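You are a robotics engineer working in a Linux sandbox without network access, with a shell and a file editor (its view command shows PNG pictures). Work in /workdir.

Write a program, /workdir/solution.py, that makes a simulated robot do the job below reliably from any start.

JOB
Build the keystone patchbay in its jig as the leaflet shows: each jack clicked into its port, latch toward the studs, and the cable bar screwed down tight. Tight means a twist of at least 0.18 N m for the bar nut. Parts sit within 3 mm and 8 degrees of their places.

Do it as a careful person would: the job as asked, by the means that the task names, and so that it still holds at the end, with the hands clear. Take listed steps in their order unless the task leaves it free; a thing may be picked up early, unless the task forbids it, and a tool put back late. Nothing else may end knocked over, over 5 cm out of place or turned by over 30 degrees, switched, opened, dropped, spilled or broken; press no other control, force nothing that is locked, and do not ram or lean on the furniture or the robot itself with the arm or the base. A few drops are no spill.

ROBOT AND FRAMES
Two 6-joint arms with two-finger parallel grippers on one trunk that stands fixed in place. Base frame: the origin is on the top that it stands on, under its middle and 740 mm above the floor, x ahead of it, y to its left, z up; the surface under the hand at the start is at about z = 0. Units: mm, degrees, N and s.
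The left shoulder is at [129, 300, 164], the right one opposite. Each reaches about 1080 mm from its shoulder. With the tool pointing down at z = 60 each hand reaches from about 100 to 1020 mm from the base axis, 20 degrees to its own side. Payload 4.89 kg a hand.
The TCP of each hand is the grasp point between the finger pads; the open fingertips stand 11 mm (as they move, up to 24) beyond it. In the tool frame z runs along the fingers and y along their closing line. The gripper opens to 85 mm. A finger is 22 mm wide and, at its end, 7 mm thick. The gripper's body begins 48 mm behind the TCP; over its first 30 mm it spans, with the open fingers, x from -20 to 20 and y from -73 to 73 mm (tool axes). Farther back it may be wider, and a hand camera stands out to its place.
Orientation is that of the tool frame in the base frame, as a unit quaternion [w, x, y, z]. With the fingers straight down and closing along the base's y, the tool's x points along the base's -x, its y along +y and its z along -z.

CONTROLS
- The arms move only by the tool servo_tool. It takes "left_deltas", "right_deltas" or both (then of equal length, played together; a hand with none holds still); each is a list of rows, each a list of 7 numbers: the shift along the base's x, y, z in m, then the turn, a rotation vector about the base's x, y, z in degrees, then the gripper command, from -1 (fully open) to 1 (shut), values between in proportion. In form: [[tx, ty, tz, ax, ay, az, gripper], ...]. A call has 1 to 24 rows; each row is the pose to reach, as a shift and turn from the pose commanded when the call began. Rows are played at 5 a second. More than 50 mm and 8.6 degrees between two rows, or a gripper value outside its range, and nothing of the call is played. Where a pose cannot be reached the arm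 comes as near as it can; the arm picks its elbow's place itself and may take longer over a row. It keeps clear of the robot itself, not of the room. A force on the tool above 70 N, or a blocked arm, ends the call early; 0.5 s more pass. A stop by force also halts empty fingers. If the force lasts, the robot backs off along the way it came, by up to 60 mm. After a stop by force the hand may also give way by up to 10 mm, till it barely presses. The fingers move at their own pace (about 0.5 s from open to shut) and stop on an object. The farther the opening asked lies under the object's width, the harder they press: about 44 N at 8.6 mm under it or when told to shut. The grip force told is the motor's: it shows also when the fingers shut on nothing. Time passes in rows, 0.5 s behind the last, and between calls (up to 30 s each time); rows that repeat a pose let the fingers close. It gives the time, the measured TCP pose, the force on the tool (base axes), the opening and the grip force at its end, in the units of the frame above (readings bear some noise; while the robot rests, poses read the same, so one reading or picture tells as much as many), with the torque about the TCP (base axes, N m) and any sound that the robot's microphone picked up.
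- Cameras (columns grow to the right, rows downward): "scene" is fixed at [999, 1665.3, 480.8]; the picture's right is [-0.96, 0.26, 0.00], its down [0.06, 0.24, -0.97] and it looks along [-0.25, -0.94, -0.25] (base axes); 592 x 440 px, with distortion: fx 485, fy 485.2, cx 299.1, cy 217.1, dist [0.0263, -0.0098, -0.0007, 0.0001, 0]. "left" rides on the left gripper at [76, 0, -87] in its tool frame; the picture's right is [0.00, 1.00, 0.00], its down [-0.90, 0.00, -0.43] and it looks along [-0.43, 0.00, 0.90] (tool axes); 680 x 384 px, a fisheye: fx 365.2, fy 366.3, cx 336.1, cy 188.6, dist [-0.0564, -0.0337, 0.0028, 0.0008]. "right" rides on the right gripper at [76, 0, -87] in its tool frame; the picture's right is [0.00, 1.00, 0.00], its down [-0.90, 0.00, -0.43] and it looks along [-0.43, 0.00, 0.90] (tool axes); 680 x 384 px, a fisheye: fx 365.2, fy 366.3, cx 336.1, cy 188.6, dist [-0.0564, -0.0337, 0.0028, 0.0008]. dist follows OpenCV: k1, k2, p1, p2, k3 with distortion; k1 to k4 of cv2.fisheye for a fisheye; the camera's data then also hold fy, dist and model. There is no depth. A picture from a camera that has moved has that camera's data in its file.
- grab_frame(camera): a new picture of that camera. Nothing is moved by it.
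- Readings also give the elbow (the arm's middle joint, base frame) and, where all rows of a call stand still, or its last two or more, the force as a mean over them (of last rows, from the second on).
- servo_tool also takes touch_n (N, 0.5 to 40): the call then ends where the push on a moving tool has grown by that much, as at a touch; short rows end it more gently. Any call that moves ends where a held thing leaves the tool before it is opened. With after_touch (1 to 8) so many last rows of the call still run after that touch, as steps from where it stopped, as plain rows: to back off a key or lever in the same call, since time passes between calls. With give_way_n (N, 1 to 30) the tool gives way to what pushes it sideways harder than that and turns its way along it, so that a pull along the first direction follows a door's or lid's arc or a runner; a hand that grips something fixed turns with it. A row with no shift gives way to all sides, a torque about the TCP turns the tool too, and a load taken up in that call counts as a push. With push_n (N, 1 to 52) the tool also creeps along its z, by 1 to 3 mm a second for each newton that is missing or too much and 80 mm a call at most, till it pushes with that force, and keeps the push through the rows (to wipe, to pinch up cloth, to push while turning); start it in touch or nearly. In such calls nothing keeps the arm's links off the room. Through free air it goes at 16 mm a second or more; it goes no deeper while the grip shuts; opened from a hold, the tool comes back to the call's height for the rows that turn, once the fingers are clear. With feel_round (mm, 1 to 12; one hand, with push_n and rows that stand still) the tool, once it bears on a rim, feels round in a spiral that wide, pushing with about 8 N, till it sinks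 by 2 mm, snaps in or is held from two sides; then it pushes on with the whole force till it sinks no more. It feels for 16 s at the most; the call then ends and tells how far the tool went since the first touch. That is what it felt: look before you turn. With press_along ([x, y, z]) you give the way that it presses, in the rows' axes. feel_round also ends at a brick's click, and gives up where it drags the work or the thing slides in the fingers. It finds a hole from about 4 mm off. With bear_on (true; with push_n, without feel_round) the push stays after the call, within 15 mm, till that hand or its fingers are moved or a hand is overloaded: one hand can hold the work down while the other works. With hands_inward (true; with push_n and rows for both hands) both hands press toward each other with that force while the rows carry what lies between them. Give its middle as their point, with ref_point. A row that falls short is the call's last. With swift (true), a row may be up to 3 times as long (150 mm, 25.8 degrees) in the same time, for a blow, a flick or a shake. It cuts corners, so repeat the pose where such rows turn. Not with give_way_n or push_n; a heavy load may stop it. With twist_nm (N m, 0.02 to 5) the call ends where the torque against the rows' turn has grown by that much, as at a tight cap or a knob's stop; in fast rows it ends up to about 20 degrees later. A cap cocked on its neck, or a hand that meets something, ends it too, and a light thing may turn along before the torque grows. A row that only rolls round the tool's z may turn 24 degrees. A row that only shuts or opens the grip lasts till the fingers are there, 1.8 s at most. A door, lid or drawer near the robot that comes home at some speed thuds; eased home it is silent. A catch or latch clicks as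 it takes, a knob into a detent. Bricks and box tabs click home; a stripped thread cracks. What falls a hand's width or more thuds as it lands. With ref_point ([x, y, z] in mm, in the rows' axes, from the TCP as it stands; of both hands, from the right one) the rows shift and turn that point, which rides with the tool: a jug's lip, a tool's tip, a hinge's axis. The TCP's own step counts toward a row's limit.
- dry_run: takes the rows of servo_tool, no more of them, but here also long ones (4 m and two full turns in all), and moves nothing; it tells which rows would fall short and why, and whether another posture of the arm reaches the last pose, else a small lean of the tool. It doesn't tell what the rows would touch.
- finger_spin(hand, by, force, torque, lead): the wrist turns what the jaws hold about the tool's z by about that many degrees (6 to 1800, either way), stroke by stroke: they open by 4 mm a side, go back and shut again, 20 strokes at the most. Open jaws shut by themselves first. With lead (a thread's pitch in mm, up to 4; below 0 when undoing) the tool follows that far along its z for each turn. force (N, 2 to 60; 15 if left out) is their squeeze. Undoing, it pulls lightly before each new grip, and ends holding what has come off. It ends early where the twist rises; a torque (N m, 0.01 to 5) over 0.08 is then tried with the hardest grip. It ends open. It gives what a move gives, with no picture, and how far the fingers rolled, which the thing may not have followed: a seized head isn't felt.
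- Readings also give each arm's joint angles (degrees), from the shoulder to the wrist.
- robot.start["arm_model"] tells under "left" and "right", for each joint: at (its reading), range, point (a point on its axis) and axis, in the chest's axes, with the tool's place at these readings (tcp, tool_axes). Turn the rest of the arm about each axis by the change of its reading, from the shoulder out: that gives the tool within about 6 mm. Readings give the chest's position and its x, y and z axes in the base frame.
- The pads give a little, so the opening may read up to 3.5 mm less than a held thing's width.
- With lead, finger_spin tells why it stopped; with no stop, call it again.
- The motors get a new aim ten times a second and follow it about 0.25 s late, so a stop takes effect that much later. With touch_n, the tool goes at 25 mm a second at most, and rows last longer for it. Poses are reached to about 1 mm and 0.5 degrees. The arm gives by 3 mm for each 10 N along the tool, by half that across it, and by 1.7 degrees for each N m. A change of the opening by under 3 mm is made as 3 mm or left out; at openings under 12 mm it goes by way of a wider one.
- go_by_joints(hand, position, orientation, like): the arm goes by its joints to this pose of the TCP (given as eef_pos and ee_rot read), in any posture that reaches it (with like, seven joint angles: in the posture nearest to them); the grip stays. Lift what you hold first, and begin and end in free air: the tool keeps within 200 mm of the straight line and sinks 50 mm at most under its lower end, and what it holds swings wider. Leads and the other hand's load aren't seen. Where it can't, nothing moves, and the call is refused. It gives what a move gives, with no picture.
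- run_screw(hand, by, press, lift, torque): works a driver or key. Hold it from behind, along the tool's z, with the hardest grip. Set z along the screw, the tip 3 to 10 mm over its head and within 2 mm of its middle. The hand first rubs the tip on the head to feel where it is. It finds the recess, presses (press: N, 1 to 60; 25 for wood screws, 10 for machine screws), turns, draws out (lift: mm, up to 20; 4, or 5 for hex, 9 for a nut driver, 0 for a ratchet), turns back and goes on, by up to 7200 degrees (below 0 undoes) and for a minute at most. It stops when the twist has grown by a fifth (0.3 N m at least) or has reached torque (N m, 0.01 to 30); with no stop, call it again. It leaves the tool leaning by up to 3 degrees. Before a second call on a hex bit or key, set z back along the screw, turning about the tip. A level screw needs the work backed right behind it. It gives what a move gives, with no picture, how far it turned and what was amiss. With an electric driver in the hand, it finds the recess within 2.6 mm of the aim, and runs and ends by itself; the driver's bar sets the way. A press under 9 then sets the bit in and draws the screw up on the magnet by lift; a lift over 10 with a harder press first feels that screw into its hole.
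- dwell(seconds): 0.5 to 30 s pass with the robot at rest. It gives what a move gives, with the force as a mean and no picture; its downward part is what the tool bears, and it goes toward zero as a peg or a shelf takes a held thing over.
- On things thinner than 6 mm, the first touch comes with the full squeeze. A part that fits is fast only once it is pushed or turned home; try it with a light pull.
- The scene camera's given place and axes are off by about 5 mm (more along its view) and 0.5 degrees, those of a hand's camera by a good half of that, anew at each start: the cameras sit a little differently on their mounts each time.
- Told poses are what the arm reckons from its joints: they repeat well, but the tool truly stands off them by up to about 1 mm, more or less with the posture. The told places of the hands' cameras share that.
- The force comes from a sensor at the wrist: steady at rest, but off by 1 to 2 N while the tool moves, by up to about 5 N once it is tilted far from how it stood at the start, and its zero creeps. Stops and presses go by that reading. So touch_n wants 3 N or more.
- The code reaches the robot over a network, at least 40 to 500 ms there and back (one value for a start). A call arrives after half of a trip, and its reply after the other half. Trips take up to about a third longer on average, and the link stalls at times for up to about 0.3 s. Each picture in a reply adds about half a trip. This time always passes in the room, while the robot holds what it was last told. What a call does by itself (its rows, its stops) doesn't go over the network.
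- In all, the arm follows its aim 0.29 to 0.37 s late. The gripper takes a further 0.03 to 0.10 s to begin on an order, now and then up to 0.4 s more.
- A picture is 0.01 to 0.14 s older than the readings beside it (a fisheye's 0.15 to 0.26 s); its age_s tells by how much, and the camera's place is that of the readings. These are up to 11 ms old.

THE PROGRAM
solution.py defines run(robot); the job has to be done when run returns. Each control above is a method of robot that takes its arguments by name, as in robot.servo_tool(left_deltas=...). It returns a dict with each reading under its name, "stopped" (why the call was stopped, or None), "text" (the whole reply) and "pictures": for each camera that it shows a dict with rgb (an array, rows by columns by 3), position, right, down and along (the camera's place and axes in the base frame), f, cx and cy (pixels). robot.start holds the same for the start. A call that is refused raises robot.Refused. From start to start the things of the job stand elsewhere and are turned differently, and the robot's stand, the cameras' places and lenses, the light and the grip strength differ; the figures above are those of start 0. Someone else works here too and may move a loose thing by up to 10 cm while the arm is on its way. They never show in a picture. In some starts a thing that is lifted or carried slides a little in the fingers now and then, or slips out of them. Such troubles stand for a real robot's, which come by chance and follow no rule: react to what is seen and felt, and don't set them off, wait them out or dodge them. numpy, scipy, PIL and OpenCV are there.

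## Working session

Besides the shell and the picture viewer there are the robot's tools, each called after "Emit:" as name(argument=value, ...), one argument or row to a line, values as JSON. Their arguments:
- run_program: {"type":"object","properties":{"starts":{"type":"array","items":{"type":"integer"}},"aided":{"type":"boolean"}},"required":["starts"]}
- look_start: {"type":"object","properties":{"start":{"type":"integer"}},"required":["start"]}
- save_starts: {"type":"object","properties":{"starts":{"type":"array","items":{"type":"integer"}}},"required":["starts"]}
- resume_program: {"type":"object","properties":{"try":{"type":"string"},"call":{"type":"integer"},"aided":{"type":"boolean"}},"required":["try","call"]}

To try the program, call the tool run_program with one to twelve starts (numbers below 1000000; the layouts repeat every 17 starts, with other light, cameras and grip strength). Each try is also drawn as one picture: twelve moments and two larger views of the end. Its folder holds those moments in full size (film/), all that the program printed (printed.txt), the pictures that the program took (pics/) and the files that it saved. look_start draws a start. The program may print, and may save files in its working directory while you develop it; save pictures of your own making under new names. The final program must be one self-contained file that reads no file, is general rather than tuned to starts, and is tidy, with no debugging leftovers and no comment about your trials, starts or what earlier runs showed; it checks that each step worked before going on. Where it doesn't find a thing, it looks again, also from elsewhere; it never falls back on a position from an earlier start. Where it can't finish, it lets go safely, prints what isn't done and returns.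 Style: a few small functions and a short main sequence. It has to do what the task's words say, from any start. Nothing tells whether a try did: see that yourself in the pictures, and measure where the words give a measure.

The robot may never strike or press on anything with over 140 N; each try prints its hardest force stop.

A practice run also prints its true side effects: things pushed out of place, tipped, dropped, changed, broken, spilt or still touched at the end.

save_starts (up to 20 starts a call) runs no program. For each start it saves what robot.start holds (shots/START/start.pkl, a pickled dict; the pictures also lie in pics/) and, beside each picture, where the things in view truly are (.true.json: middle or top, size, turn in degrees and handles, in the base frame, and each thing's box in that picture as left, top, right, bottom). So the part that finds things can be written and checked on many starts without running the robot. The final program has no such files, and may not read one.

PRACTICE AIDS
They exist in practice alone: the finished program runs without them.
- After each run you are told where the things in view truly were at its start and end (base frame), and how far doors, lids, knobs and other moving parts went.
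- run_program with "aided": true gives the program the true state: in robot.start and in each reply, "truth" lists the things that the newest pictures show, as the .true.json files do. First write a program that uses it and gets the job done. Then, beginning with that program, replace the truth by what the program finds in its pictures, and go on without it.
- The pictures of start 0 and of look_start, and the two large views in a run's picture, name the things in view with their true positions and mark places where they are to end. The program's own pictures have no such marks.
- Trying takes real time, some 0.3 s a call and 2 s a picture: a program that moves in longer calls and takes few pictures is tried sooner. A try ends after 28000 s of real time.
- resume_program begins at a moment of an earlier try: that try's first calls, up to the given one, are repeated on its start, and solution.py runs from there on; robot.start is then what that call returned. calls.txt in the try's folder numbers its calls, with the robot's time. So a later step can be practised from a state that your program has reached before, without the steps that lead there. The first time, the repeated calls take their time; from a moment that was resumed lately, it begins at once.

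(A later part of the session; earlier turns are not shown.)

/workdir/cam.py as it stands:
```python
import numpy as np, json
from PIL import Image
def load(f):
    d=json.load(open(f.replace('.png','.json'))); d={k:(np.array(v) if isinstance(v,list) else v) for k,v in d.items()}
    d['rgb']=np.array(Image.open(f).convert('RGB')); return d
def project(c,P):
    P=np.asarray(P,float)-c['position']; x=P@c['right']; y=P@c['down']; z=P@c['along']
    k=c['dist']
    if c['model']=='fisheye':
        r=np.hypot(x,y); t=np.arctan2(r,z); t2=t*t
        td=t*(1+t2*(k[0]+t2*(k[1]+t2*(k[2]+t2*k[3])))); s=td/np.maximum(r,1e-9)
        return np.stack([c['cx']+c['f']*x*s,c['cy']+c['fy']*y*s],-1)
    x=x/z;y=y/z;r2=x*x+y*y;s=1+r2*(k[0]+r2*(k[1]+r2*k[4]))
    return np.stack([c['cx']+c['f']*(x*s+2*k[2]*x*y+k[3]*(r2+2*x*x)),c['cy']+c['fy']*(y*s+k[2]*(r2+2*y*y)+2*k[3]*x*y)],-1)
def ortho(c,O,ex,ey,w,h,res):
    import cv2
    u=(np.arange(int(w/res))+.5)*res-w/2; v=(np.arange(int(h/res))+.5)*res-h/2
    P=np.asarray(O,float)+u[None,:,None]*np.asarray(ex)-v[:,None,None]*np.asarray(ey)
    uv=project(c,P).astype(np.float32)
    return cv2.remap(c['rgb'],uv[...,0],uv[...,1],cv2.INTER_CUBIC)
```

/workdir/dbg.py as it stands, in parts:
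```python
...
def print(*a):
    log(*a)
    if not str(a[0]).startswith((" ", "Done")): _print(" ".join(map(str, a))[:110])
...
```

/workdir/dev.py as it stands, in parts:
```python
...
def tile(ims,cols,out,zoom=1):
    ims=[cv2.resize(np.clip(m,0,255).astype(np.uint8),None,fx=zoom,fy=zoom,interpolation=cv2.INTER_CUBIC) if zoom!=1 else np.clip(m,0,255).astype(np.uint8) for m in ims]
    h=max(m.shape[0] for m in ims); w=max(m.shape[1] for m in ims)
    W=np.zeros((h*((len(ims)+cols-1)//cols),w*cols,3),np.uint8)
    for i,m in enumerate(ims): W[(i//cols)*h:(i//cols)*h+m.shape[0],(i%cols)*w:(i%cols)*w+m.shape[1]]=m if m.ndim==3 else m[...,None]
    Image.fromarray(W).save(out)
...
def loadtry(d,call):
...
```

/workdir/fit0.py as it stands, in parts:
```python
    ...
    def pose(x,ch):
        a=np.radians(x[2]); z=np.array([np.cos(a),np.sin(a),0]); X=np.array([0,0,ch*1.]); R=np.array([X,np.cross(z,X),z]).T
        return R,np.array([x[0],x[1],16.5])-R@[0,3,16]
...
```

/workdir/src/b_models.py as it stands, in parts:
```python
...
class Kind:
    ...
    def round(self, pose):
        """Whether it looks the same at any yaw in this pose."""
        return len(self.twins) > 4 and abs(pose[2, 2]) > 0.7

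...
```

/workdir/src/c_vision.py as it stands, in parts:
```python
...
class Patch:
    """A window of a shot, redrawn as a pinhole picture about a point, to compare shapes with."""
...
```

```bash
cd /workdir; cat src/h_*.py src/i_*.py src/j_*.py
```

```text
# ---------------------------------------------------------------- choosing holds

HOVER, SLACK, STROKE, OVERTRAVEL = 60, 16, 60, 18
TIGHTEST, EASY = np.array([-10, 1.5]), np.array([18, 8])
STAGE_SPOTS = [(x, y) for y in (72, -66, 190) for x in range(-180, 181, 45)] + [(-172, 15), (172, 15)]
# Number of moves, number of spots tried, and the cost of a plan found before that makes this search needless.
SEARCHES = (1, 0, 0), (2, 6, 60), (2, 99, 95), (3, 5, 110), (3, 12, 170)
Seat = collections.namedtuple("Seat", "name kind colour pose entry fit")
Move = collections.namedtuple("Move", "part arm grasp opening start end final")


def engaged(cell, seat, pose):
    """Whether a part at this pose has entered a seat. Pulling it out from there could lift the panel."""
    steps = np.array([step_between(cell.panel @ seat.pose @ twin, pose) for twin in seat.kind.twins])
    aside, height, angle = np.hypot(*steps[0, :2]), steps[0, 2], np.linalg.norm(steps[:, 3:], axis=1).min()
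    return aside < 3.5 and -4 < height < seat.entry - 1 and angle < 18


def free_spots(cell, part, goal):
    """Points on the board where a part may be set down, the best first."""
    room, found = cell.room(part, floor=-100), []
    for x, y in STAGE_SPOTS:
        spot = carry(cell.panel, (x, y, BOARD_TOP))
        space = room.clearance(np.array([[*spot + 5 * Z, 0]]))
        if space > 30:
            way = np.linalg.norm(spot - goal[:3, 3]) + np.linalg.norm(spot - part.pose[:3, 3]) / 2
            found.append((way - 5 * min(space, 40), spot))
    return [spot for _, spot in sorted(found, key=lambda choice: choice[0])]


def visits(kind, tool, final):
    """The poses that a hand is told to take for its work at a tool pose; at a seat, the last one makes it press."""
    poses = [shift(z=HOVER) @ tool, tool]
    if final and kind is NUT:
        poses += [tool @ turn(Z, -STROKE), tool @ turn(Z, STROKE)]
    return poses + [shift(z=-(OVERTRAVEL if kind is JACK else 6)) @ tool] * final


class Planner:
    """Finds the holds (arm, number of a grasp) that bring a part to its seat, with stops on the board if need be.

    For a cramped part it tries more grasps and a narrower opening, and looks for a way to set it down as it lies.
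    """

    def __init__(self, cell, part, seat, cramped=False):
        self.cell, self.part, self.seat, self.kind = cell, part, seat, part.kind
        self.choices, self.slack = (self.kind.spare_grasps, 8) if cramped else (self.kind.grasps, SLACK)
        self.room, self.things = cell.room(part, floor=-5), cell.room(part, floor=-100)
        self.ground = Room([(np.eye(4), TABLE), (cell.panel, BOARD)])
        self.idle = {arm: cell.idle_rods(arm) for arm in cell.arms}
        self.places = {"start": part.pose, "seat": cell.panel @ seat.pose}
        rests = [frame(part.pose[:3, :3])] if cramped else self.kind.rests[:self.kind.safe_rests]
        for rank, spot in enumerate(free_spots(cell, part, self.places["seat"])):
            for number, rest in enumerate(rests):
                self.places |= {(rank, number, yaw): pose for yaw, pose in enumerate(self.kind.resting(rest, spot, 30))}
        self.stages = [place for place in list(self.places)[2:]
                       if self.things.clearance(placed(self.kind.balls(), self.places[place])) > 3]
        for name in ("grasps", "effort", "onward", "stops"):
            setattr(self, name, functools.lru_cache(None)(getattr(self, name)))

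    def grasps(self, place):
        """For each grasp that comes from above at a place and clears the ground: its cost and the twins it suits."""
        if place not in ("start", "seat") and place != (0, place[1], 0):
            return self.grasps((0, place[1], 0))
        found = collections.defaultdict(list)
        for twin, (number, (grasp, cost)) in itertools.product(self.kind.twins, enumerate(self.choices)):
            tool = self.places[place] @ twin @ grasp
            lean, skew = np.degrees([np.arccos(np.clip(-tool[2, 2], -1, 1)), np.arcsin(min(abs(tool[2, 1]), 1))])
            if lean > 62 or skew > 35 or place == "seat" and (lean > 1 or abs(grasp[1, 1]) < 0.9):
                continue
            if self.ground.clearance(placed(hand_balls(round(self.kind.width(grasp))), tool)) > TIGHTEST[1]:
                found[number].append((cost + lean / 15 + skew / 3, twin))
        return found

    def awkwardness(self, arm, tool, width, final):
        """What it costs that an arm comes near things when it works at a tool pose; infinite if it cannot."""
        solutions = [arm.solve(pose) for pose in visits(self.kind, tool, final)]
        if any(joints is None for joints in solutions) or np.ptp(solutions, axis=0).max() > 150:
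            return np.inf
        hand, margins = np.vstack([hand_balls(round(width)), hand_balls(round(width) + self.slack)]), EASY
        for joints in solutions:
            robot, room = arm.clearances(joints, hand, self.room, self.idle[arm])
            margins = np.minimum(margins, (robot, np.inf if final and joints is solutions[-1] else room))
            if (margins < TIGHTEST).any():
                return np.inf
        failures = sum(other is arm and max(apart(tool, pose)) < 10 for other, pose in self.cell.shunned)
        return np.inf if failures > 1 else (EASY - margins) @ (2, 1.5) + 70 * failures

    def effort(self, hold, place):
        """The cost of a hold at a place, and the part's pose there that suits it best."""
        arm, grasp = hold[0], self.choices[hold[1]][0]
        ways = [(cost, self.places[place] @ twin) for cost, twin in self.grasps(place).get(hold[1], [])]
        ways = [(cost + self.awkwardness(arm, pose @ grasp, self.kind.width(grasp), place == "seat"), pose)
                for cost, pose in ways]
        return min(ways, key=lambda way: way[0], default=(np.inf, None))

    def onward(self, hold, moves, spots):
        """The cost of getting to the seat in so many moves, the first with this hold, and where that one ends."""
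        if moves == 1:
            return self.effort(hold, "seat")[0], "seat"
        best = np.inf, None
        for cost, place, then in self.stops(moves - 1, spots):
            least = cost + 12 * (then[0] is not hold[0]) + min(
                (own for own, _ in self.grasps(place).get(hold[1], [])), default=np.inf)
            if least < best[0] - 2:
                total = cost + 12 * (then[0] is not hold[0]) + self.effort(hold, place)[0]
                best = (total, place) if total < best[0] else best
        return best

    def stops(self, moves, spots):
        """Cost, place and hold for each way to the seat in so many moves from one of the best spots."""
        ways = [(place, hold) for place in self.stages if place[0] < spots
                for hold in itertools.product(self.cell.arms, self.grasps(place))]
        ways = [(self.onward(hold, moves, spots)[0] + self.effort(hold, place)[0] + place[0] / 2, place, hold)
                for place, hold in ways if self.onward(hold, moves, spots)[0] < np.inf]
        return sorted((way for way in ways if way[0] < np.inf), key=lambda way: way[0])

    def holds(self):
        """The holds that can be taken where the part lies, each after its cost, the best first."""
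        holds = [(self.effort(hold, "start")[0] + 6 * self.cell.arms.index(hold[0]), hold)
                 for hold in itertools.product(self.cell.arms, self.grasps("start"))]
        return sorted((way for way in holds if way[0] < np.inf), key=lambda way: way[0])

    def move(self, hold, place):
        grasp, ends = self.choices[hold[1]][0], (self.effort(hold, end)[1] for end in ("start", place))
        return Move(self.part, hold[0], grasp, self.kind.width(grasp) + self.slack, *ends, place == "seat")

    def toward_seat(self):
        """The first move of the best way to the seat, or None."""
        inside, best = engaged(self.cell, self.seat, self.part.pose), (np.inf, None)
        for moves, spots, enough in SEARCHES[:1] if inside else SEARCHES[0 if self.part.flat else 1:]:
            if best[0] < enough:
                break
            for cost, hold in self.holds():
                rest, place = self.onward(hold, moves, spots)
                if cost + rest + 20 * moves < best[0]:
                    best = cost + rest + 20 * moves, self.move(hold, place)
        return best[1]

    def into_the_open(self):
        """The best move to a free spot that is not where the part lies already, or None."""
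        stages = [place for place in self.stages if apart(self.places[place], self.part.pose)[0] > 20][:70]
        ways = [(cost + self.effort(hold, place)[0] + place[0], hold, place)
                for cost, hold in self.holds()[:25] for place in stages]
        cost, hold, place = min(ways, key=lambda way: way[0], default=(np.inf, None, None))
        return self.move(hold, place) if cost < np.inf else None


def next_move(cell, part, seat):
    """A move toward the seat; failing that, one that takes the part, or one that is in its way, to a free spot."""
    move = Planner(cell, part, seat).toward_seat()
    seated = Part(part.kind, part.colour, cell.panel @ seat.pose)
    loose = [other for other in cell.parts if not other.fitted and other is not part and other.kind is not BAR]
    cramped = [other for other in loose if seated.distance(other) < 35] + [part] * (not engaged(cell, seat, part.pose))
    for other in cramped + [other for other in loose if part.distance(other) < 45]:
        if move is None and other in cell.parts and (other is part or inspect(cell, other)):
            move = Planner(cell, other, seat, cramped=True).into_the_open()
    if move is None:
        raise Trouble(f"no hand can get hold of the {part}")
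    return move


# ---------------------------------------------------------------- handling

PANEL_PLAY = 1.5, 1.5, 1e-3, 1e-3, 1e-3, 0.3
IN_THE_FINGERS = 3, 3, 1e-3, 1e-3, 1e-3, 1
UP_AND_DOWN = 0.1, 0.1, 5, 1e-3, 1e-3, 1e-3
PITCH, MOST_STROKES, TIGHT = 1.0, 26, 0.35


def check_grip(arm):
    if abs(arm.gap + 1 - arm.part.kind.width(arm.grasp)) > 3.5:
        raise Trouble(f"the {arm.part} is not in the fingers as it should be")


def seen_at(cell, part, pose, shot, give, axes=np.eye(3)):
    """The pose near a given one at which a shot shows a part, as far as it may give along these axes."""
    for scale in (1, 2.4):
        patches = part_patches(cell, part, pose, [shot], scale)
        pose, _ = refine(part.kind.shape, pose, patches, holding(give, axes) + part.kind.sameness(pose))
    return pose


def seen_panel(cell, shot, extra=()):
    """How the panel stands off its usual place, as seen from close by."""
    scene = [(part.kind.shape, part.pose) for part in cell.parts if part.fitted] + list(extra)
    panel, _ = refine(PANEL, cell.panel, panel_patches(cell, shot, 1.6, scene), holding(PANEL_PLAY))
    return panel @ inverse(cell.panel)


def approach(cell, move):
    """Bring the open hand over a part, make sure of the way onward, and take a last look at the part."""
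    part, arm = move.part, move.arm
    hover, *then = visits(part.kind, move.start @ move.grasp, False)
    with cell.trying(arm, then[0]):
        cell.go(arm, hover, move.opening, then)
    hover, *then = visits(part.kind, move.end @ move.grasp, move.final)
    with cell.trying(arm, then[0]):
        cell.way(arm, arm.solve(hover), part.kind.width(move.grasp), then)
    part.pose = seen_at(cell, part, move.start, cell.shoot(arm), ON_THE_FLAT)
    distance, angle = apart(part.pose, move.start)
    if distance > 4 or angle > 8:
        cell.shunned.append((arm, move.start @ move.grasp))
        raise Trouble(f"the {part} is no longer where it was")


def take(cell, move):
    """Grip a part, and see how it sits in the fingers."""
    part, arm, tool = move.part, move.arm, move.part.pose @ move.grasp
    with cell.trying(arm, tool):
        arm.move(shift(z=38) @ tool)
        if arm.lower(tool, touch=6, slow=6, beyond=0) > 2.5:
            raise Trouble(f"the fingers met something on their way to the {part}")
        arm.grip(0)
        arm.part, arm.grasp = part, move.grasp
        cell.parts.remove(part)
        check_grip(arm)
    pose = shift(z=part.pose[2, 3] - arm.held()[2, 3]) @ arm.held()
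    if move.final:
        pose = seen_at(cell, part, pose, cell.shoot(arm), IN_THE_FINGERS, arm.pose[:3, :3])
    arm.grasp = inverse(pose) @ arm.pose


def let_go(cell, arm, slack=SLACK):
    """Open the fingers and draw the hand up. What it held is noted as the first thing to look for."""
    if arm.part:
        part, pose, arm.part = arm.part, arm.held(), None
        part.pose = pose if arm.gap > 5 else part.kind.lowered(pose, ground_level(cell, pose[:3, 3]))
        part.score, part.examined = np.inf, False
        cell.parts.append(part)
    arm.grip(min(max(arm.opening, arm.gap + slack - 2), 85))
    arm.rise(HOVER)


def carry_over(cell, arm, place):
    """Lift the part in the hand and take it to above a place."""
    arm.rise(HOVER)
    cell.go(arm, shift(z=HOVER) @ place @ arm.grasp)


def set_down(cell, arm, place, slack=SLACK):
    carry_over(cell, arm, place)
    with cell.trying(arm, place @ arm.grasp):
        arm.move(shift(z=22) @ place @ arm.grasp)
        arm.lower(place @ arm.grasp, touch=4, beyond=5)
    let_go(cell, arm, slack)


def line_up(cell, arm, seat, place):
    """Carry the part over its seat and line it up by a picture from there; the pose that it is to have."""
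    if engaged(cell, seat, arm.held()):
        return shift(z=place[2, 3] - arm.held()[2, 3]) @ arm.held()
    carry_over(cell, arm, place)
    check_grip(arm)
    shot = cell.shoot(arm)
    slide = apart(arm.held(), seen_at(cell, arm.part, arm.held(), shot, IN_THE_FINGERS, arm.pose[:3, :3]))
    if slide[0] > 1.3 or slide[1] > 3:
        raise Trouble(f"the {arm.part} has slid in the fingers")
    place = seen_panel(cell, shot, [(seat.kind.shape, arm.held())]) @ place
    for rise in (10, 4):
        arm.move(shift(z=seat.entry + rise) @ place @ arm.grasp, pace=20)
    return place


def click_in(cell, arm, seat, place):
    """Push a jack into its port until it snaps, harder each time, and feel for the port if it stays on the rim."""
    tool = place @ arm.grasp
    if arm.pose[2, 3] - tool[2, 3] > seat.entry:
        arm.lower(shift(z=seat.entry) @ tool, touch=5, beyond=5)
    for newtons in (22, 38):
        tool[:2, 3] = arm.pose[:2, 3]
        arm.lower(shift(z=-OVERTRAVEL) @ tool, touch=newtons, slow=30, beyond=0, pace=2)
        if "snap" in arm.reply["text"] or arm.pose[2, 3] - tool[2, 3] > 3 and arm.push(newtons + 12, feel_round=3):
            return
        if not engaged(cell, seat, arm.held()):
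            raise Trouble("the jack did not find its port")
    if not arm.push(50) and arm.pose[2, 3] - tool[2, 3] > 1.5:
        raise Trouble("the jack did not snap in")


def slide_on(cell, arm, seat, place):
    """Lower a part over its studs, and feel for them if it lands on their tips."""
    tool = place @ arm.grasp
    for _ in range(3):
        if arm.pose[2, 3] - tool[2, 3] > seat.entry - 4:
            arm.lower(shift(z=seat.entry) @ tool, touch=7, beyond=7)
        if arm.pose[2, 3] - tool[2, 3] < seat.entry - 4 and arm.lower(tool, touch=10) < 2.5:
            return
        arm.push(10, feel_round=3)
        tool[:2, 3] = arm.pose[:2, 3]
    raise Trouble(f"the {arm.part} did not go down over the stud")


def screw_down(cell, arm, seat, place):
    """Start a nut on its stud, run it down stroke by stroke and tighten it."""
    def rolled(roll, lift=0.0):
        return nudged(place, np.array([0, 0, height + lift, 0, 0, -roll])) @ arm.grasp

    height, rolls = arm.held()[2, 3] - place[2, 3], np.linspace(-STROKE, STROKE, 7)
    width, started = NUT.width(arm.grasp), engaged(cell, seat, arm.held())
    if not started:
        arm.follow([rolled(roll) for roll in np.linspace(0, -STROKE, 10)])
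        height += arm.lower(rolled(-STROKE, -6), touch=4) - 7.5
    for stroke in range(MOST_STROKES):
        if stroke or started:
            arm.servo([arm.aim] * 2 + [rolled(roll) for roll in rolls[5 if stroke else 2::-1]], width + 10)
            arm.servo([arm.aim] * 2, width - 5)
            check_grip(arm)
        if arm.servo([rolled(roll, -(roll + STROKE) / 360 * PITCH) for roll in rolls[1:]], twist_nm=0.2):
            break
        height -= 2 * STROKE / 360 * PITCH
    check_grip(arm)
    for _ in range(3):
        arm.read(cell.robot.finger_spin(hand=arm.name, by=180, force=20, torque=TIGHT, lead=PITCH))
        arm.aim, arm.opening = arm.pose, arm.gap
        if "rose to the torque" in arm.reply["text"]:
            return
    raise Trouble("the nut did not come tight")


def check_seated(cell, arm, part, place):
    """Look from above whether a part has stayed all the way down in its seat."""
    shot, part.pose = cell.shoot(arm), place
    expected = seen_panel(cell, shot, [(part.kind.shape, place)]) @ place
    patches = part_patches(cell, part, expected, [shot], 2)
    seen, _ = min((refine(part.kind.shape, shift(z=height) @ expected, patches, holding(UP_AND_DOWN))
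                   for height in (0, 3, 6)), key=lambda fit: fit[1])
    share = Search(cell, part, [shot], 2).match(seen)[2]
    print("   seated", step_between(expected, seen), round(share, 2))
    if seen[2, 3] - expected[2, 3] > 3.5 or share < 0.15:
        raise Trouble(f"the {part} is not seen in its seat")


# ---------------------------------------------------------------- the job

def seats():
    """The leaflet's steps in their order. A seat's entry is how far above it the part first engages."""
    for colour, port in (("blue", 1), ("blue", 2), ("orange", 3), ("orange", 7), ("green", 4), ("green", 8),
                         ("red", 6), ("white", 5)):
        pose = shift(*PORTS[port], BOARD_TOP + 0.7) @ shift(*JACK.middle)
        yield Seat(f"the {colour} jack in port {port}", JACK, colour, pose, 8.2, click_in)
    for number, stud in enumerate(STUDS, 1):
        yield Seat(f"the spacer on stud {number}", SPACER, "steel", shift(*stud, 34), STUD_TOP - 17, slide_on)
    yield Seat("the cable bar on the spacers", BAR, "white", shift(0, STUDS[0][1], 53.5), STUD_TOP - 51, slide_on)
    for number, stud in enumerate(STUDS, 1):
        yield Seat(f"the nut on stud {number}", NUT, "yellow", shift(*stud, 63.5), 8, screw_down)


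def fit(cell, move, seat):
    """Fit the part in the hand to its seat. One that was found there has been seen in it already."""
    found_there = engaged(cell, seat, move.start)
    seat.fit(cell, move.arm, seat, line_up(cell, move.arm, seat, move.end))
    let_go(cell, move.arm)
    if not found_there:
        check_seated(cell, move.arm, move.part, move.end)
    move.part.pose, move.part.fitted, move.part.examined = move.end, True, True


def recover(cell, move, seat):
    """After a trouble: put back what the hand has lifted, unless that has entered its seat, and get the hand clear."""
    arm = move.arm
    with contextlib.suppress(Trouble):
        if arm.part and arm.gap > 5 and apart(arm.held(), move.start)[0] > 10 and not engaged(cell, seat, arm.held()):
            return set_down(cell, arm, move.start, move.opening - arm.gap)
    with contextlib.suppress(Trouble):
        if arm.part or arm.pose[2, 3] < 90:
            let_go(cell, arm, move.opening - move.part.kind.width(move.grasp))


def advance(cell, seat):
    """Make one move toward filling a seat; whether it is then filled."""
    move = next_move(cell, locate(cell, seat), seat)
    try:
        approach(cell, move)
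        take(cell, move)
        if move.final:
            fit(cell, move, seat)
        else:
            set_down(cell, move.arm, move.end)
    except Trouble:
        recover(cell, move, seat)
        raise
    return move.final


def install(cell, seat):
    """Fill a seat, with new tries after troubles; whether that worked."""
    troubles = 0
    for _ in range(30):
        try:
            if advance(cell, seat):
                return True
        except Trouble as trouble:
            print(f"Trouble with {seat.name}: {trouble}.")
            troubles += 1
            if troubles > 9:
                break
    return False


def build(cell, to_do):
    while to_do and install(cell, to_do[0]):
        print(f"Done: {to_do.pop(0).name}.")
    cell.park(cell.arms[0])


def run(robot):
    cell, to_do = Cell(robot), list(seats())
    try:
        get_bearings(cell)
        cell.parts.append(Part(BAR, "white", cell.panel @ shift(0, 130, REST_TOP + BAR.half[2])))
        survey(cell)
        build(cell, to_do)
    except Trouble as trouble:
        print(f"Trouble: {trouble}.")
    if to_do:
        print("Not done: " + ", ".join(seat.name for seat in to_do) + ".")
```

```bash
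cd /workdir; cat dbg.py dev.py mkresume.py lg.sh t8.py t5.py
```

```text
import pickle, time, traceback
np.set_printoptions(suppress=True, precision=1, linewidth=200)
LOG = open("log.txt", "w"); STATE = dict(calls=0, t=0, truth=None, shots=[], depth=0, marks=[])
_print = print
def log(*a): _print(f"{STATE['calls']:4d} {STATE['t']:6.0f} " + " " * STATE["depth"], *a, file=LOG, flush=True)
def print(*a):
    log(*a)
    if not str(a[0]).startswith((" ", "Done")): _print(" ".join(map(str, a))[:110])
class Proxy:
    def __init__(s, r): s.r, s.start, s.Refused = r, r.start, r.Refused
    def __getattr__(s, n):
        def call(**k):
            STATE["calls"] += 1
            try: out = getattr(s.r, n)(**k)
            except s.Refused as e: log("refused", n, e); raise
            STATE["t"] = out.get("time_s", STATE["t"])
            if n == "grab_frame": STATE["truth"] = out.get("truth")
            heard = [l for l in out["text"].split("\n") if "heard" in l or l.startswith("hardest") and l != STATE.get("hardest")]
            for l in heard:
                if l.startswith("hardest"): STATE["hardest"] = l; _print(l)
            opts = {a: b for a, b in k.items() if "deltas" not in a}
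            if n not in ("dry_run", "grab_frame") and (heard or out.get("stopped") or opts):
                h = k.get("hand") or [a for a in k if "deltas" in a][0][:-7]
                log(" ", n[:6], opts, "z", out[h + "_eef_pos"][2], "F", out[h + "_wrist_force"], "Tz", out[h + "_wrist_torque"][2], "gap", out[h + "_finger_gap"], ("touch" if "as was asked" in str(out.get("stopped")) else str(out.get("stopped") or "")[:150]), *heard)
            return out
        return call
def truth_near(pose):
    T = [t for t in STATE["truth"] or [] if "centre" in t]
    if not T: return ""
    t = min(T, key=lambda t: np.linalg.norm(np.subtract(t["centre"], pose[:3, 3])))
    return f"| {t['name']} true-est {np.subtract(t['centre'], pose[:3, 3])} tilt {t.get('tilt')} est {np.degrees(np.arccos(np.clip(pose[2, 2], -1, 1))):.0f}"
def loc(cell, pose): return carry(inverse(cell.panel), pose[:3, 3])
def wrap(name, after):
    f = globals()[name]
    def g(*a, **k):
        out = f(*a, **k); after(out, *a, **k); return out
    globals()[name] = g
_shoot = Cell.shoot
def shoot(s, arm):
    shot = _shoot(s, arm)
    STATE["shots"].append(dict(call=STATE["calls"], name=arm.name, gap=arm.gap, pose=arm.pose, joints=[(a.name, a.joints) for a in s.arms], truth=STATE["truth"], grasp=arm.grasp,
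        part=arm.part and (arm.part.kind.name, arm.part.colour), lens={k: v for k, v in shot.lens.items() if k != "rgb"}))
    if arm.part: log("held", f"gap {arm.gap}", truth_near(arm.held()))
    return shot
Cell.shoot = shoot
def _moved(m, cell, *a):
    lean = lambda P: round(np.degrees(np.arccos(min(1, -(P @ m.grasp)[2, 2]))))
    log("MOVE", m.part.colour, m.arm.name, loc(cell, m.start), "->", "seat" if m.final else loc(cell, m.end), "lean", lean(m.start), lean(m.end), "width", round(m.part.kind.width(m.grasp), 1), "CRAMPED" * bool(m.opening - m.part.kind.width(m.grasp) < 10))
wrap("next_move", _moved)
wrap("seen_panel", lambda p, cell, *a: log("panel", step_between(cell.panel, p @ cell.panel)))
wrap("examine", lambda ok, cell, part, *a, **k: log("examine", part.colour, ok, loc(cell, part.pose), "flat" if part.flat else "LEANING", truth_near(part.pose)))
wrap("seen_at", lambda pose, cell, part, start, *a, **k: log("seen_at", step_between(start, pose), truth_near(pose)))
wrap("spot_parts", lambda _, cell, *a, **k: log("spotted", [(p.colour, *loc(cell, p.pose)[:2].round().astype(int).tolist(), round(float(p.score), 2)) for p in cell.parts if not p.fitted]))
wrap("calibrate", lambda _, cell, arm, *a: log("calibrated", arm.name, step_between(np.eye(4), arm.mount_error), cell.panel[:2, 3], round(heading(cell.panel[:, 0]), 2)))
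def snapshot(cell, tag):
    STATE["marks"].append(dict(call=STATE["calls"], tag=tag, panel=cell.panel, order=[a.name for a in cell.arms], arms={a.name: (a.mount_error, a.wood, a.aim, a.opening, a.tare) for a in cell.arms},
        parts=[(p.kind.name, p.colour, p.pose, p.score, p.examined, p.flat, p.fitted) for p in cell.parts]))
    pickle.dump((STATE["shots"], STATE["marks"]), open("data.pkl", "wb"))
_locate = locate
def locate(cell, seat):
    STATE["cell"] = cell; snapshot(cell, seat.name); log("LOCATE", seat.name); return _locate(cell, seat)
_run = run
def run(robot):
    t0 = time.time()
    try: (resume if "RESUME" in globals() else _run)(Proxy(robot))
    except Exception: log(traceback.format_exc()); _print(traceback.format_exc()[-700:])
    if "cell" in STATE: snapshot(STATE["cell"], "end")
    _print("sim", STATE["t"], "real", round(time.time() - t0), "calls", STATE["calls"])

def resume(robot):
    import base64
    m, model = pickle.loads(base64.b64decode(RESUME)); robot.start = dict(model, **robot.start); cell = Cell(robot); STATE["calls"] = m["call"]
    cell.panel = m["panel"]; cell.arms.sort(key=lambda a: m["order"].index(a.name))
    for a in cell.arms: a.mount_error, a.wood, a.aim, a.opening, a.tare = m["arms"][a.name]
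    for n, c, pose, score, ex, flat, fit in m["parts"]:
        p = Part({k.name: k for k in (JACK, NUT, SPACER, BAR)}[n], c, pose, score); p.examined, p.flat, p.fitted = ex, flat, fit; cell.parts.append(p)
    to_do = list(seats()); k = [s.name for s in to_do].index(m["tag"])
    build(cell, globals().get("PICK", lambda x: x)(to_do[k:]))
import glob, pickle, json, time
exec(''.join(open(f).read() for f in sorted(glob.glob('/workdir/src/*.py'))))
from PIL import Image
import cam
np.set_printoptions(suppress=True,precision=2,linewidth=200)
class FakeArm:
    def __init__(s): s.gap=85.; s.mount_error=np.eye(4)
def tile(ims,cols,out,zoom=1):
    ims=[cv2.resize(np.clip(m,0,255).astype(np.uint8),None,fx=zoom,fy=zoom,interpolation=cv2.INTER_CUBIC) if zoom!=1 else np.clip(m,0,255).astype(np.uint8) for m in ims]
    h=max(m.shape[0] for m in ims); w=max(m.shape[1] for m in ims)
    W=np.zeros((h*((len(ims)+cols-1)//cols),w*cols,3),np.uint8)
    for i,m in enumerate(ims): W[(i//cols)*h:(i//cols)*h+m.shape[0],(i%cols)*w:(i%cols)*w+m.shape[1]]=m if m.ndim==3 else m[...,None]
    Image.fromarray(W).save(out)
def loadshot(f,A):
    d=pickle.load(open(f,'rb')); A.gap=d['gap']; return Shot(d['lens'],A,TRUNK)
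def adj(s,P):
    R=s.pose[:3,:3]; lever=P[:3,3]-s.pose[:3,3]
    J=np.zeros((6,12)); J[:,:6]=np.eye(6); J[:3,6:9]=-R; J[3:,9:]=-R; J[:3,9:]=np.radians(np.cross(lever,R.T)).T
    return J
def fitdims(D,keys,model,P,ps,gain=1.3,h=.3):
    def res(d):
        S=model(d); return np.concatenate([((p.rgb-p.shade(p.draw(S,Q)[1]))*p.inside[...,None]).ravel() for p,Q in zip(ps,P)])
    r=res(D); w=1/(1+(r/20)**2); J=np.array([(res(dict(D,**{k:D[k]+h}))-res(dict(D,**{k:D[k]-h})))/(2*h) for k in keys])
    d=-np.linalg.solve((J*w)@J.T+1e3*np.eye(len(J)),(J*w)@r)
    for k,v in zip(keys,d): D[k]=round(float(D[k]+gain*np.clip(v,-.7,.7)),2)
def outline(p,S,J,gain=1.3,z=2):
    f=p.draw(S,J)[1]; im=cv2.resize(np.clip(p.rgb*gain,0,255),None,fx=z,fy=z,interpolation=cv2.INTER_CUBIC)
    f=cv2.resize(cv2.medianBlur(f.astype(np.float32),3),None,fx=z,fy=z,interpolation=cv2.INTER_NEAREST)
    e=np.zeros(f.shape,bool); e[1:]|=f[1:]!=f[:-1]; e[:,1:]|=f[:,1:]!=f[:,:-1]; im[e]=im[e]*.4+np.array([0,255,0])*.6; return im
def big(im,z=2): return cv2.resize(np.clip(im,0,255),None,fx=z,fy=z,interpolation=cv2.INTER_CUBIC)
class FakeRobot:
    class Refused(Exception): pass
    def __init__(s):
        s.start=pickle.load(open('/workdir/shots/0/start.pkl','rb'))
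def loadrun(d):
    P,T,_,_,out=pickle.load(open(d+'/data.pkl','rb')); cell=Cell(FakeRobot()); arms={a.name:a for a in cell.arms}; S={}
    for k,v in out.items():
        for n,j in v['joints']: arms[n].joints=j
        arms[v['name']].gap=v['gap']; S[k]=Shot(v['lens'],arms[v['name']],TRUNK+[r for a in cell.arms for r in a.skeleton(a.joints)[1][:6]]); S[k].joints=v['joints']
    cell.panel=P
    return cell,P,T,S
def ortho(s,P,z=17,res=1,xs=(-520,520),ys=(-200,300)):
    g=np.stack(np.meshgrid(np.arange(*xs,res),np.arange(*ys,res)[::-1],[z]),-1)[:,:,0]
    rgb,ins=s.sample(carry(P,g)); return rgb*ins[...,None]
def loadcal(r):
    cell,P,T,S=loadrun(r); C=pickle.load(open('/workdir/cal.pkl','rb'))
    for a in cell.arms: a.mount_error,cell.panel,a.wood=C[r,a.name]
    return cell,P,T,S
RUNS=sorted(glob.glob('runs/01[89]_*'))
KINDN={k.name:k for k in (JACK,NUT,SPACER,BAR)}
def restore(cell,m):
    cell.panel=m['panel']; cell.arms.sort(key=lambda a:m['order'].index(a.name)); cell.parts=[]
    for a in cell.arms: a.mount_error,a.wood,a.aim,a.opening,a.tare=m['arms'][a.name]
    for n,c,pose,score,ex,flat,fit in m['parts']:
        p=Part(KINDN[n],c,pose,score); p.examined,p.flat,p.fitted=ex,flat,fit; cell.parts.append(p)
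def loadtry(d,call):
    shots,marks=pickle.load(open(d+'/data.pkl','rb')); cell=Cell(FakeRobot()); restore(cell,([m for m in marks if m['call']<=call] or marks)[-1 if marks[0]['call']<=call else 0]); arms={a.name:a for a in cell.arms}; S={}
    files=sorted(f for f in glob.glob(d+'/pics/*.png') if '/000_' not in f)
    for v,f in zip(shots,files):
        if abs(v['call']-call)>40: continue
        for n,j in v['joints']: arms[n].joints=j
        arms[v['name']].gap=v['gap']; s=S[v['call']]=Shot(dict(v['lens'],rgb=np.array(Image.open(f).convert('RGB'))),arms[v['name']],TRUNK+[r for a in cell.arms for r in a.skeleton(a.joints)[1][:6]]); s.v=v
    for v in shots:
        if v['call']<=call:
            for n,j in v['joints']: arms[n].joints=j
    return cell,S
def local(cell,p): return carry(inverse(cell.panel),p)
import pickle,sys,base64,os
d,call=sys.argv[1],int(sys.argv[2]); marks=pickle.load(open(f'runs/{d}/data.pkl','rb'))[1]
m=[m for m in marks if m['call']<=call and m['tag']!='end'][-1]; st=pickle.load(open('shots/0/start.pkl','rb'))
open('res.py','w').write('\nRESUME=%r\n'%base64.b64encode(pickle.dumps((m,{'arm_model':st['arm_model']})))+(f'PICK=lambda x:{sys.argv[3]}\n' if len(sys.argv)>3 else ''))
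os.system('./build.sh dbg.py res.py'); print('resume',d,'at call',m['call'],m['tag'])
#!/bin/bash
# context of the troubles in a run: lg.sh run [before] [after]
grep -B${2:-8} -A${3:-6} "Trouble\|Traceback" runs/$1/log.txt | cut -c1-${4:-210} | sed 's/; the commanded pose is now the measured one//'
from dev import *
ims=[]
for d,call,n in (('runs/027_start20',683,1),('runs/027_start20',687,1),('runs/027_start20',706,2),('runs/027_start22',449,1),('runs/027_start22',445,1)):
    cell,S=loadtry(d,call); ks=[k for k in sorted(S) if k<=call][-n:]
    for k in ks: ims.append(S[k].rgb)
tile(ims,2,'v/a.png')
from dev import *
import sys
LAB=pickle.load(open('lab.pkl','rb')); res={}
k=int(sys.argv[1])
for r in RUNS[k::2]:
    cell,P,T,S=loadcal(r)
    for i,t in enumerate(T):
        col,pose=LAB[r][i]; p=Part(KINDS[col],col,pose); t0=time.time(); sh=[S[f'p{i}_{k}'] for k in (0,1)]
        ok=examine(cell,p,sh)
        if not p.examined: print(r[-2:],i,col,'not there'); continue
        tilt=np.degrees(np.arccos(p.pose[2,2])); e=p.pose[:3,3]-t['centre']
        base=np.degrees(np.arccos(min(1,unit(sh[0].pose[:3,3]-p.pose[:3,3])@unit(sh[1].pose[:3,3]-p.pose[:3,3]))))
        res[r,i]=(col,p.pose,ok,p.score,[0,0,0,np.zeros(6)],base,p.flat,tilt,t,e,time.time()-t0)
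pickle.dump(res,open(f'res{k}.pkl','wb'))
```

View /workdir/v/a.png

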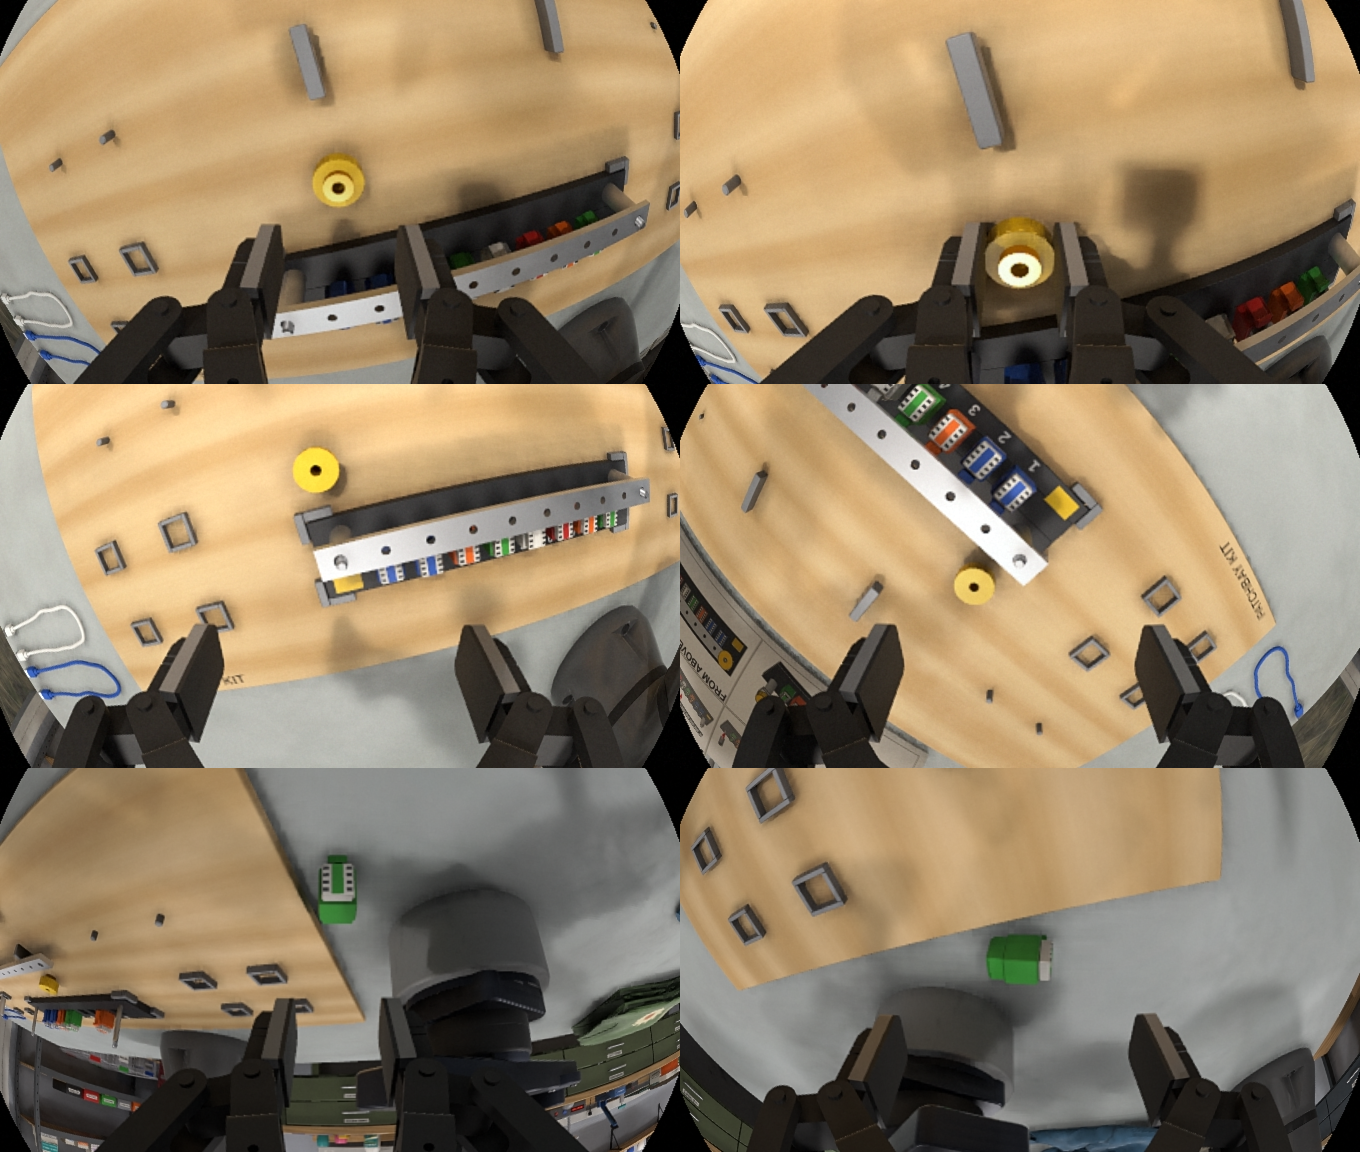

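```bash
cd /workdir; sed -n '/^ 67[0-9]/,/^ 73[0-9]/p' runs/027_start20/log.txt | cut -c1-220 | head -80; python3 - <<'E'
import json,glob
f=sorted(glob.glob('/workdir/shots/0/pics/*.true.json'))
for g in f[:1]:
    T=json.load(open(g))
    for t in (T if isinstance(T,list) else T.get('things',T)): print(t)
E
```

```text
 672   1300  spotted [('yellow', 390, -30, 0.96), ('yellow', -65, 65, 0.73)]
 679   1311  examine yellow True [-66.7  67.4  15.5] flat | bar nut true-est [0.3 0.6 0.4] tilt 180 est 0
 679   1311  MOVE yellow left [-66.7  67.4  15.5] -> seat lean 0 0 width 26.2 
 683   1314  seen_at [ 1.9 -2.1 -0.  -0.  -0.   0. ] | bar nut true-est [-1.6  2.8  0.4] tilt 180 est 180
 685   1319    servo_ {'touch_n': 6} z 36.2 F [0.6, 0.5, 0.1] Tz -0.02 gap 42.0 
 687   1321  held gap 25.6 | bar nut true-est [-2.3  2.7  0.5] tilt 180 est 180
 687   1321  seen_at [ 0.7 -1.8 -0.  -0.  -0.  -0. ] | bar nut true-est [-3.   4.5  0.4] tilt 180 est 180
 691   1326  held gap 25.6 | bar nut true-est [4.6 3.9 0.8] tilt 180 est 180
 691   1326  seen_at [-1.1 -0.4 -0.   0.  -0.  -0. ] | bar nut true-est [5.7 4.3 0.8] tilt 180 est 180
 691   1326  panel [ 1.2 -0.9  0.   0.  -0.   0.8]
 695   1334    servo_ {'touch_n': 4} z 89.5 F [0.8, 0.3, 1.3] Tz -0.01 gap 25.6 touch
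 696   1336    servo_ {'twist_nm': 0.2} z 89.3 F [2.2, 0.7, 5.3] Tz -0.01 gap 25.6 
 700   1344  Trouble with the nut on stud 1: the yellow nut is not in the fingers as it should be.
 700   1344  LOCATE the nut on stud 1
 706   1350  examine yellow True [-105.2   41.5   21. ] flat | bar nut true-est [16.2 -7.9 -5.1] tilt 0 est 90
 706   1350  MOVE yellow left [-105.2   41.5   21. ] -> [-90.   72.   21.1] lean 45 15 width 15.2 CRAMPED
 710   1374  seen_at [-0.1 -0.9  0.  -0.   0.  14.1] | bar nut true-est [16.3 -7.  -5.1] tilt 0 est 90
 710   1374  Trouble with the nut on stud 1: the yellow nut is no longer where it was.
 710   1374  LOCATE the nut on stud 1
 716   1382  examine yellow True [-111.2   57.4   15.5] flat | bar nut true-est [ 0.7 -0.8  0.4] tilt 0 est 0
 716   1382  MOVE yellow left [-111.2   57.4   15.5] -> seat lean 0 0 width 26.2 
 720   1388  seen_at [ 0.6 -0.5  0.   0.   0.   0. ] | bar nut true-est [ 0.1 -0.4  0.4] tilt 0 est 180
 722   1392    servo_ {'touch_n': 6} z 35.5 F [0.8, -0.2, 0.0] Tz -0.02 gap 42.8 
 724   1394  held gap 25.6 | bar nut true-est [ 0.2 -0.4  0.7] tilt 0 est 180
 724   1394  seen_at [ 0.1 -0.4 -0.   0.   0.   0. ] | bar nut true-est [ 0.2 -0.   0.4] tilt 0 est 180
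 728   1399  held gap 25.6 | bar nut true-est [ 0.2  0.2 -0.2] tilt 0 est 180
 728   1399  seen_at [-0.  -0.7  0.   0.   0.  -0. ] | bar nut true-est [ 0.3  0.9 -0.2] tilt 0 est 180
 728   1399  panel [ 0.9 -1.4  0.   0.  -0.   0.7]
 732   1407    servo_ {'touch_n': 4} z 89.1 F [0.4, 0.2, 1.0] Tz -0.02 gap 25.6 touch
{'name': 'spacer tube', 'centre': [469.0, 469.0, 25.0], 'size': [14.0, 14.0, 34.0], 'yaw': -79.0, 'tilt': 0, 'foot_top_z': [8.0, 42.0], 'box': [344, 171, 359, 197]}
{'name': 'spacer tube', 'centre': [534.0, 310.0, 25.0], 'size': [14.0, 14.0, 34.0], 'yaw': -91.0, 'tilt': 0, 'foot_top_z': [8.0, 42.0], 'box': [205, 221, 224, 246]}
{'name': 'cable bar', 'centre': [390.0, 284.0, 23.0], 'size': [240.0, 18.0, 5.0], 'yaw': -135.0, 'tilt': 0, 'foot_top_z': [20.0, 25.0], 'box': [91, 17, 270, 193]}
{'name': 'panel jack', 'centre': [372.0, 555.0, 17.0], 'size': [17.0, 25.0, 32.0], 'yaw': -169.0, 'tilt': 90, 'foot_top_z': [8.0, 25.0], 'box': [420, 75, 457, 112]}
{'name': 'panel jack', 'centre': [488.0, 252.0, 17.0], 'size': [17.0, 25.0, 32.0], 'yaw': 98.0, 'tilt': 90, 'foot_top_z': [8.0, 25.0], 'box': [152, 181, 181, 211]}
{'name': 'panel jack', 'centre': [583.0, 533.0, 17.0], 'size': [17.0, 25.0, 32.0], 'yaw': -146.0, 'tilt': 90, 'foot_top_z': [8.0, 25.0], 'box': [388, 251, 414, 279]}
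{'name': 'panel jack', 'centre': [219.0, 56.0, 17.0], 'size': [17.0, 25.0, 32.0], 'yaw': 55.0, 'tilt': 90, 'foot_top_z': [8.0, 25.0], 'box': [28, -6, 58, 34]}
{'name': 'panel jack', 'centre': [499.0, 678.0, 9.0], 'size': [17.0, 25.0, 32.0], 'yaw': 4.0, 'tilt': 90, 'foot_top_z': [0.0, 17.0], 'box': [504, 184, 530, 214]}
{'name': 'panel jack', 'centre': [529.0, 639.0, 13.0], 'size': [17.0, 25.0, 32.0], 'yaw': 45.0, 'tilt': 109, 'foot_top_z': [-3.0, 29.0], 'box': [475, 211, 503, 235]}
{'name': 'panel jack', 'centre': [163.0, 263.0, 17.0], 'size': [17.0, 25.0, 32.0], 'yaw': -110.0, 'tilt': 90, 'foot_top_z': [8.0, 25.0], 'box': [139, -97, 186, -57]}
{'name': 'panel jack', 'centre': [120.0, 207.0, 18.0], 'size': [17.0, 25.0, 32.0], 'yaw': -83.0, 'tilt': 90, 'foot_top_z': [8.0, 27.0], 'box': [118, -87, 136, -73]}
{'name': 'bar nut', 'centre': [293.0, 158.0, 16.0], 'size': [26.0, 26.0, 15.0], 'yaw': -115.0, 'tilt': 0, 'foot_top_z': [8.0, 23.0], 'box': [74, 31, 99, 60]}
{'name': 'bar nut', 'centre': [61.0, 75.0, 8.0], 'size': [26.0, 26.0, 15.0], 'yaw': -117.0, 'tilt': 0, 'foot_top_z': [0.0, 15.0]}
{'name': 'patchbay leaflet', 'centre': [535.0, 99.0, 133.0], 'size': [420.0, 193.0, 265.0], 'yaw': -136.0, 'tilt': 0, 'foot_top_z': [0.0, 265.0], 'box': [-22, 37, 262, 485]}
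{'name': 'keystone panel', 'centre': [298.0, 376.0, 35.0], 'size': [254.0, 54.0, 54.0], 'yaw': -135.0, 'tilt': 0, 'foot_top_z': [8.0, 62.0], 'box': [126, -83, 370, 132]}
{'name': 'patchbay kit board', 'centre': [348.0, 327.0, 10.0], 'size': [680.0, 340.0, 20.0], 'yaw': -135.0, 'tilt': 0, 'foot_top_z': [0.0, 20.0], 'box': [1, -138, 518, 313]}
```

```bash
cd /workdir; cat > n1.py <<'E'
from dev import *
ims=[]
cell,S=loadtry('runs/027_start20',700)
print(sorted(S))
for k in sorted(S):
    if k<672 or k>730: continue
    s=S[k]; T=[t for t in s.v['truth'] if t['name']=='bar nut']
    if not T: continue
    t=min(T,key=lambda t:np.linalg.norm(np.subtract(t['centre'],s.pose[:3,3])))
    p=Patch(s,np.array(t['centre'],float),(50,50),6); ims.append(p.rgb); print(k,t['centre'],t['tilt'],round(p.range))
tile(ims,4,'v/a.png')
E
OMP_NUM_THREADS=1 python3 n1.py
```

```text
[663, 666, 669, 672, 675, 679, 683, 687, 691, 703, 706, 710, 713, 716, 720, 724, 728]
672 [394.0, 376.0, 16.0] 180 373
675 [394.0, 376.0, 16.0] 180 177
679 [394.0, 376.0, 16.0] 180 175
683 [394.0, 376.0, 16.0] 180 184
687 [394.0, 376.0, 16.0] 180 134
691 [390.0, 446.0, 124.0] 180 134
703 [419.0, 413.0, 16.0] 0 214
706 [419.0, 413.0, 16.0] 0 239
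710 [419.0, 413.0, 16.0] 0 196
713 [419.0, 413.0, 16.0] 0 189
716 [419.0, 413.0, 16.0] 0 178
720 [419.0, 413.0, 16.0] 0 184
724 [419.0, 413.0, 16.0] 0 132
728 [386.0, 442.0, 124.0] 0 132
```

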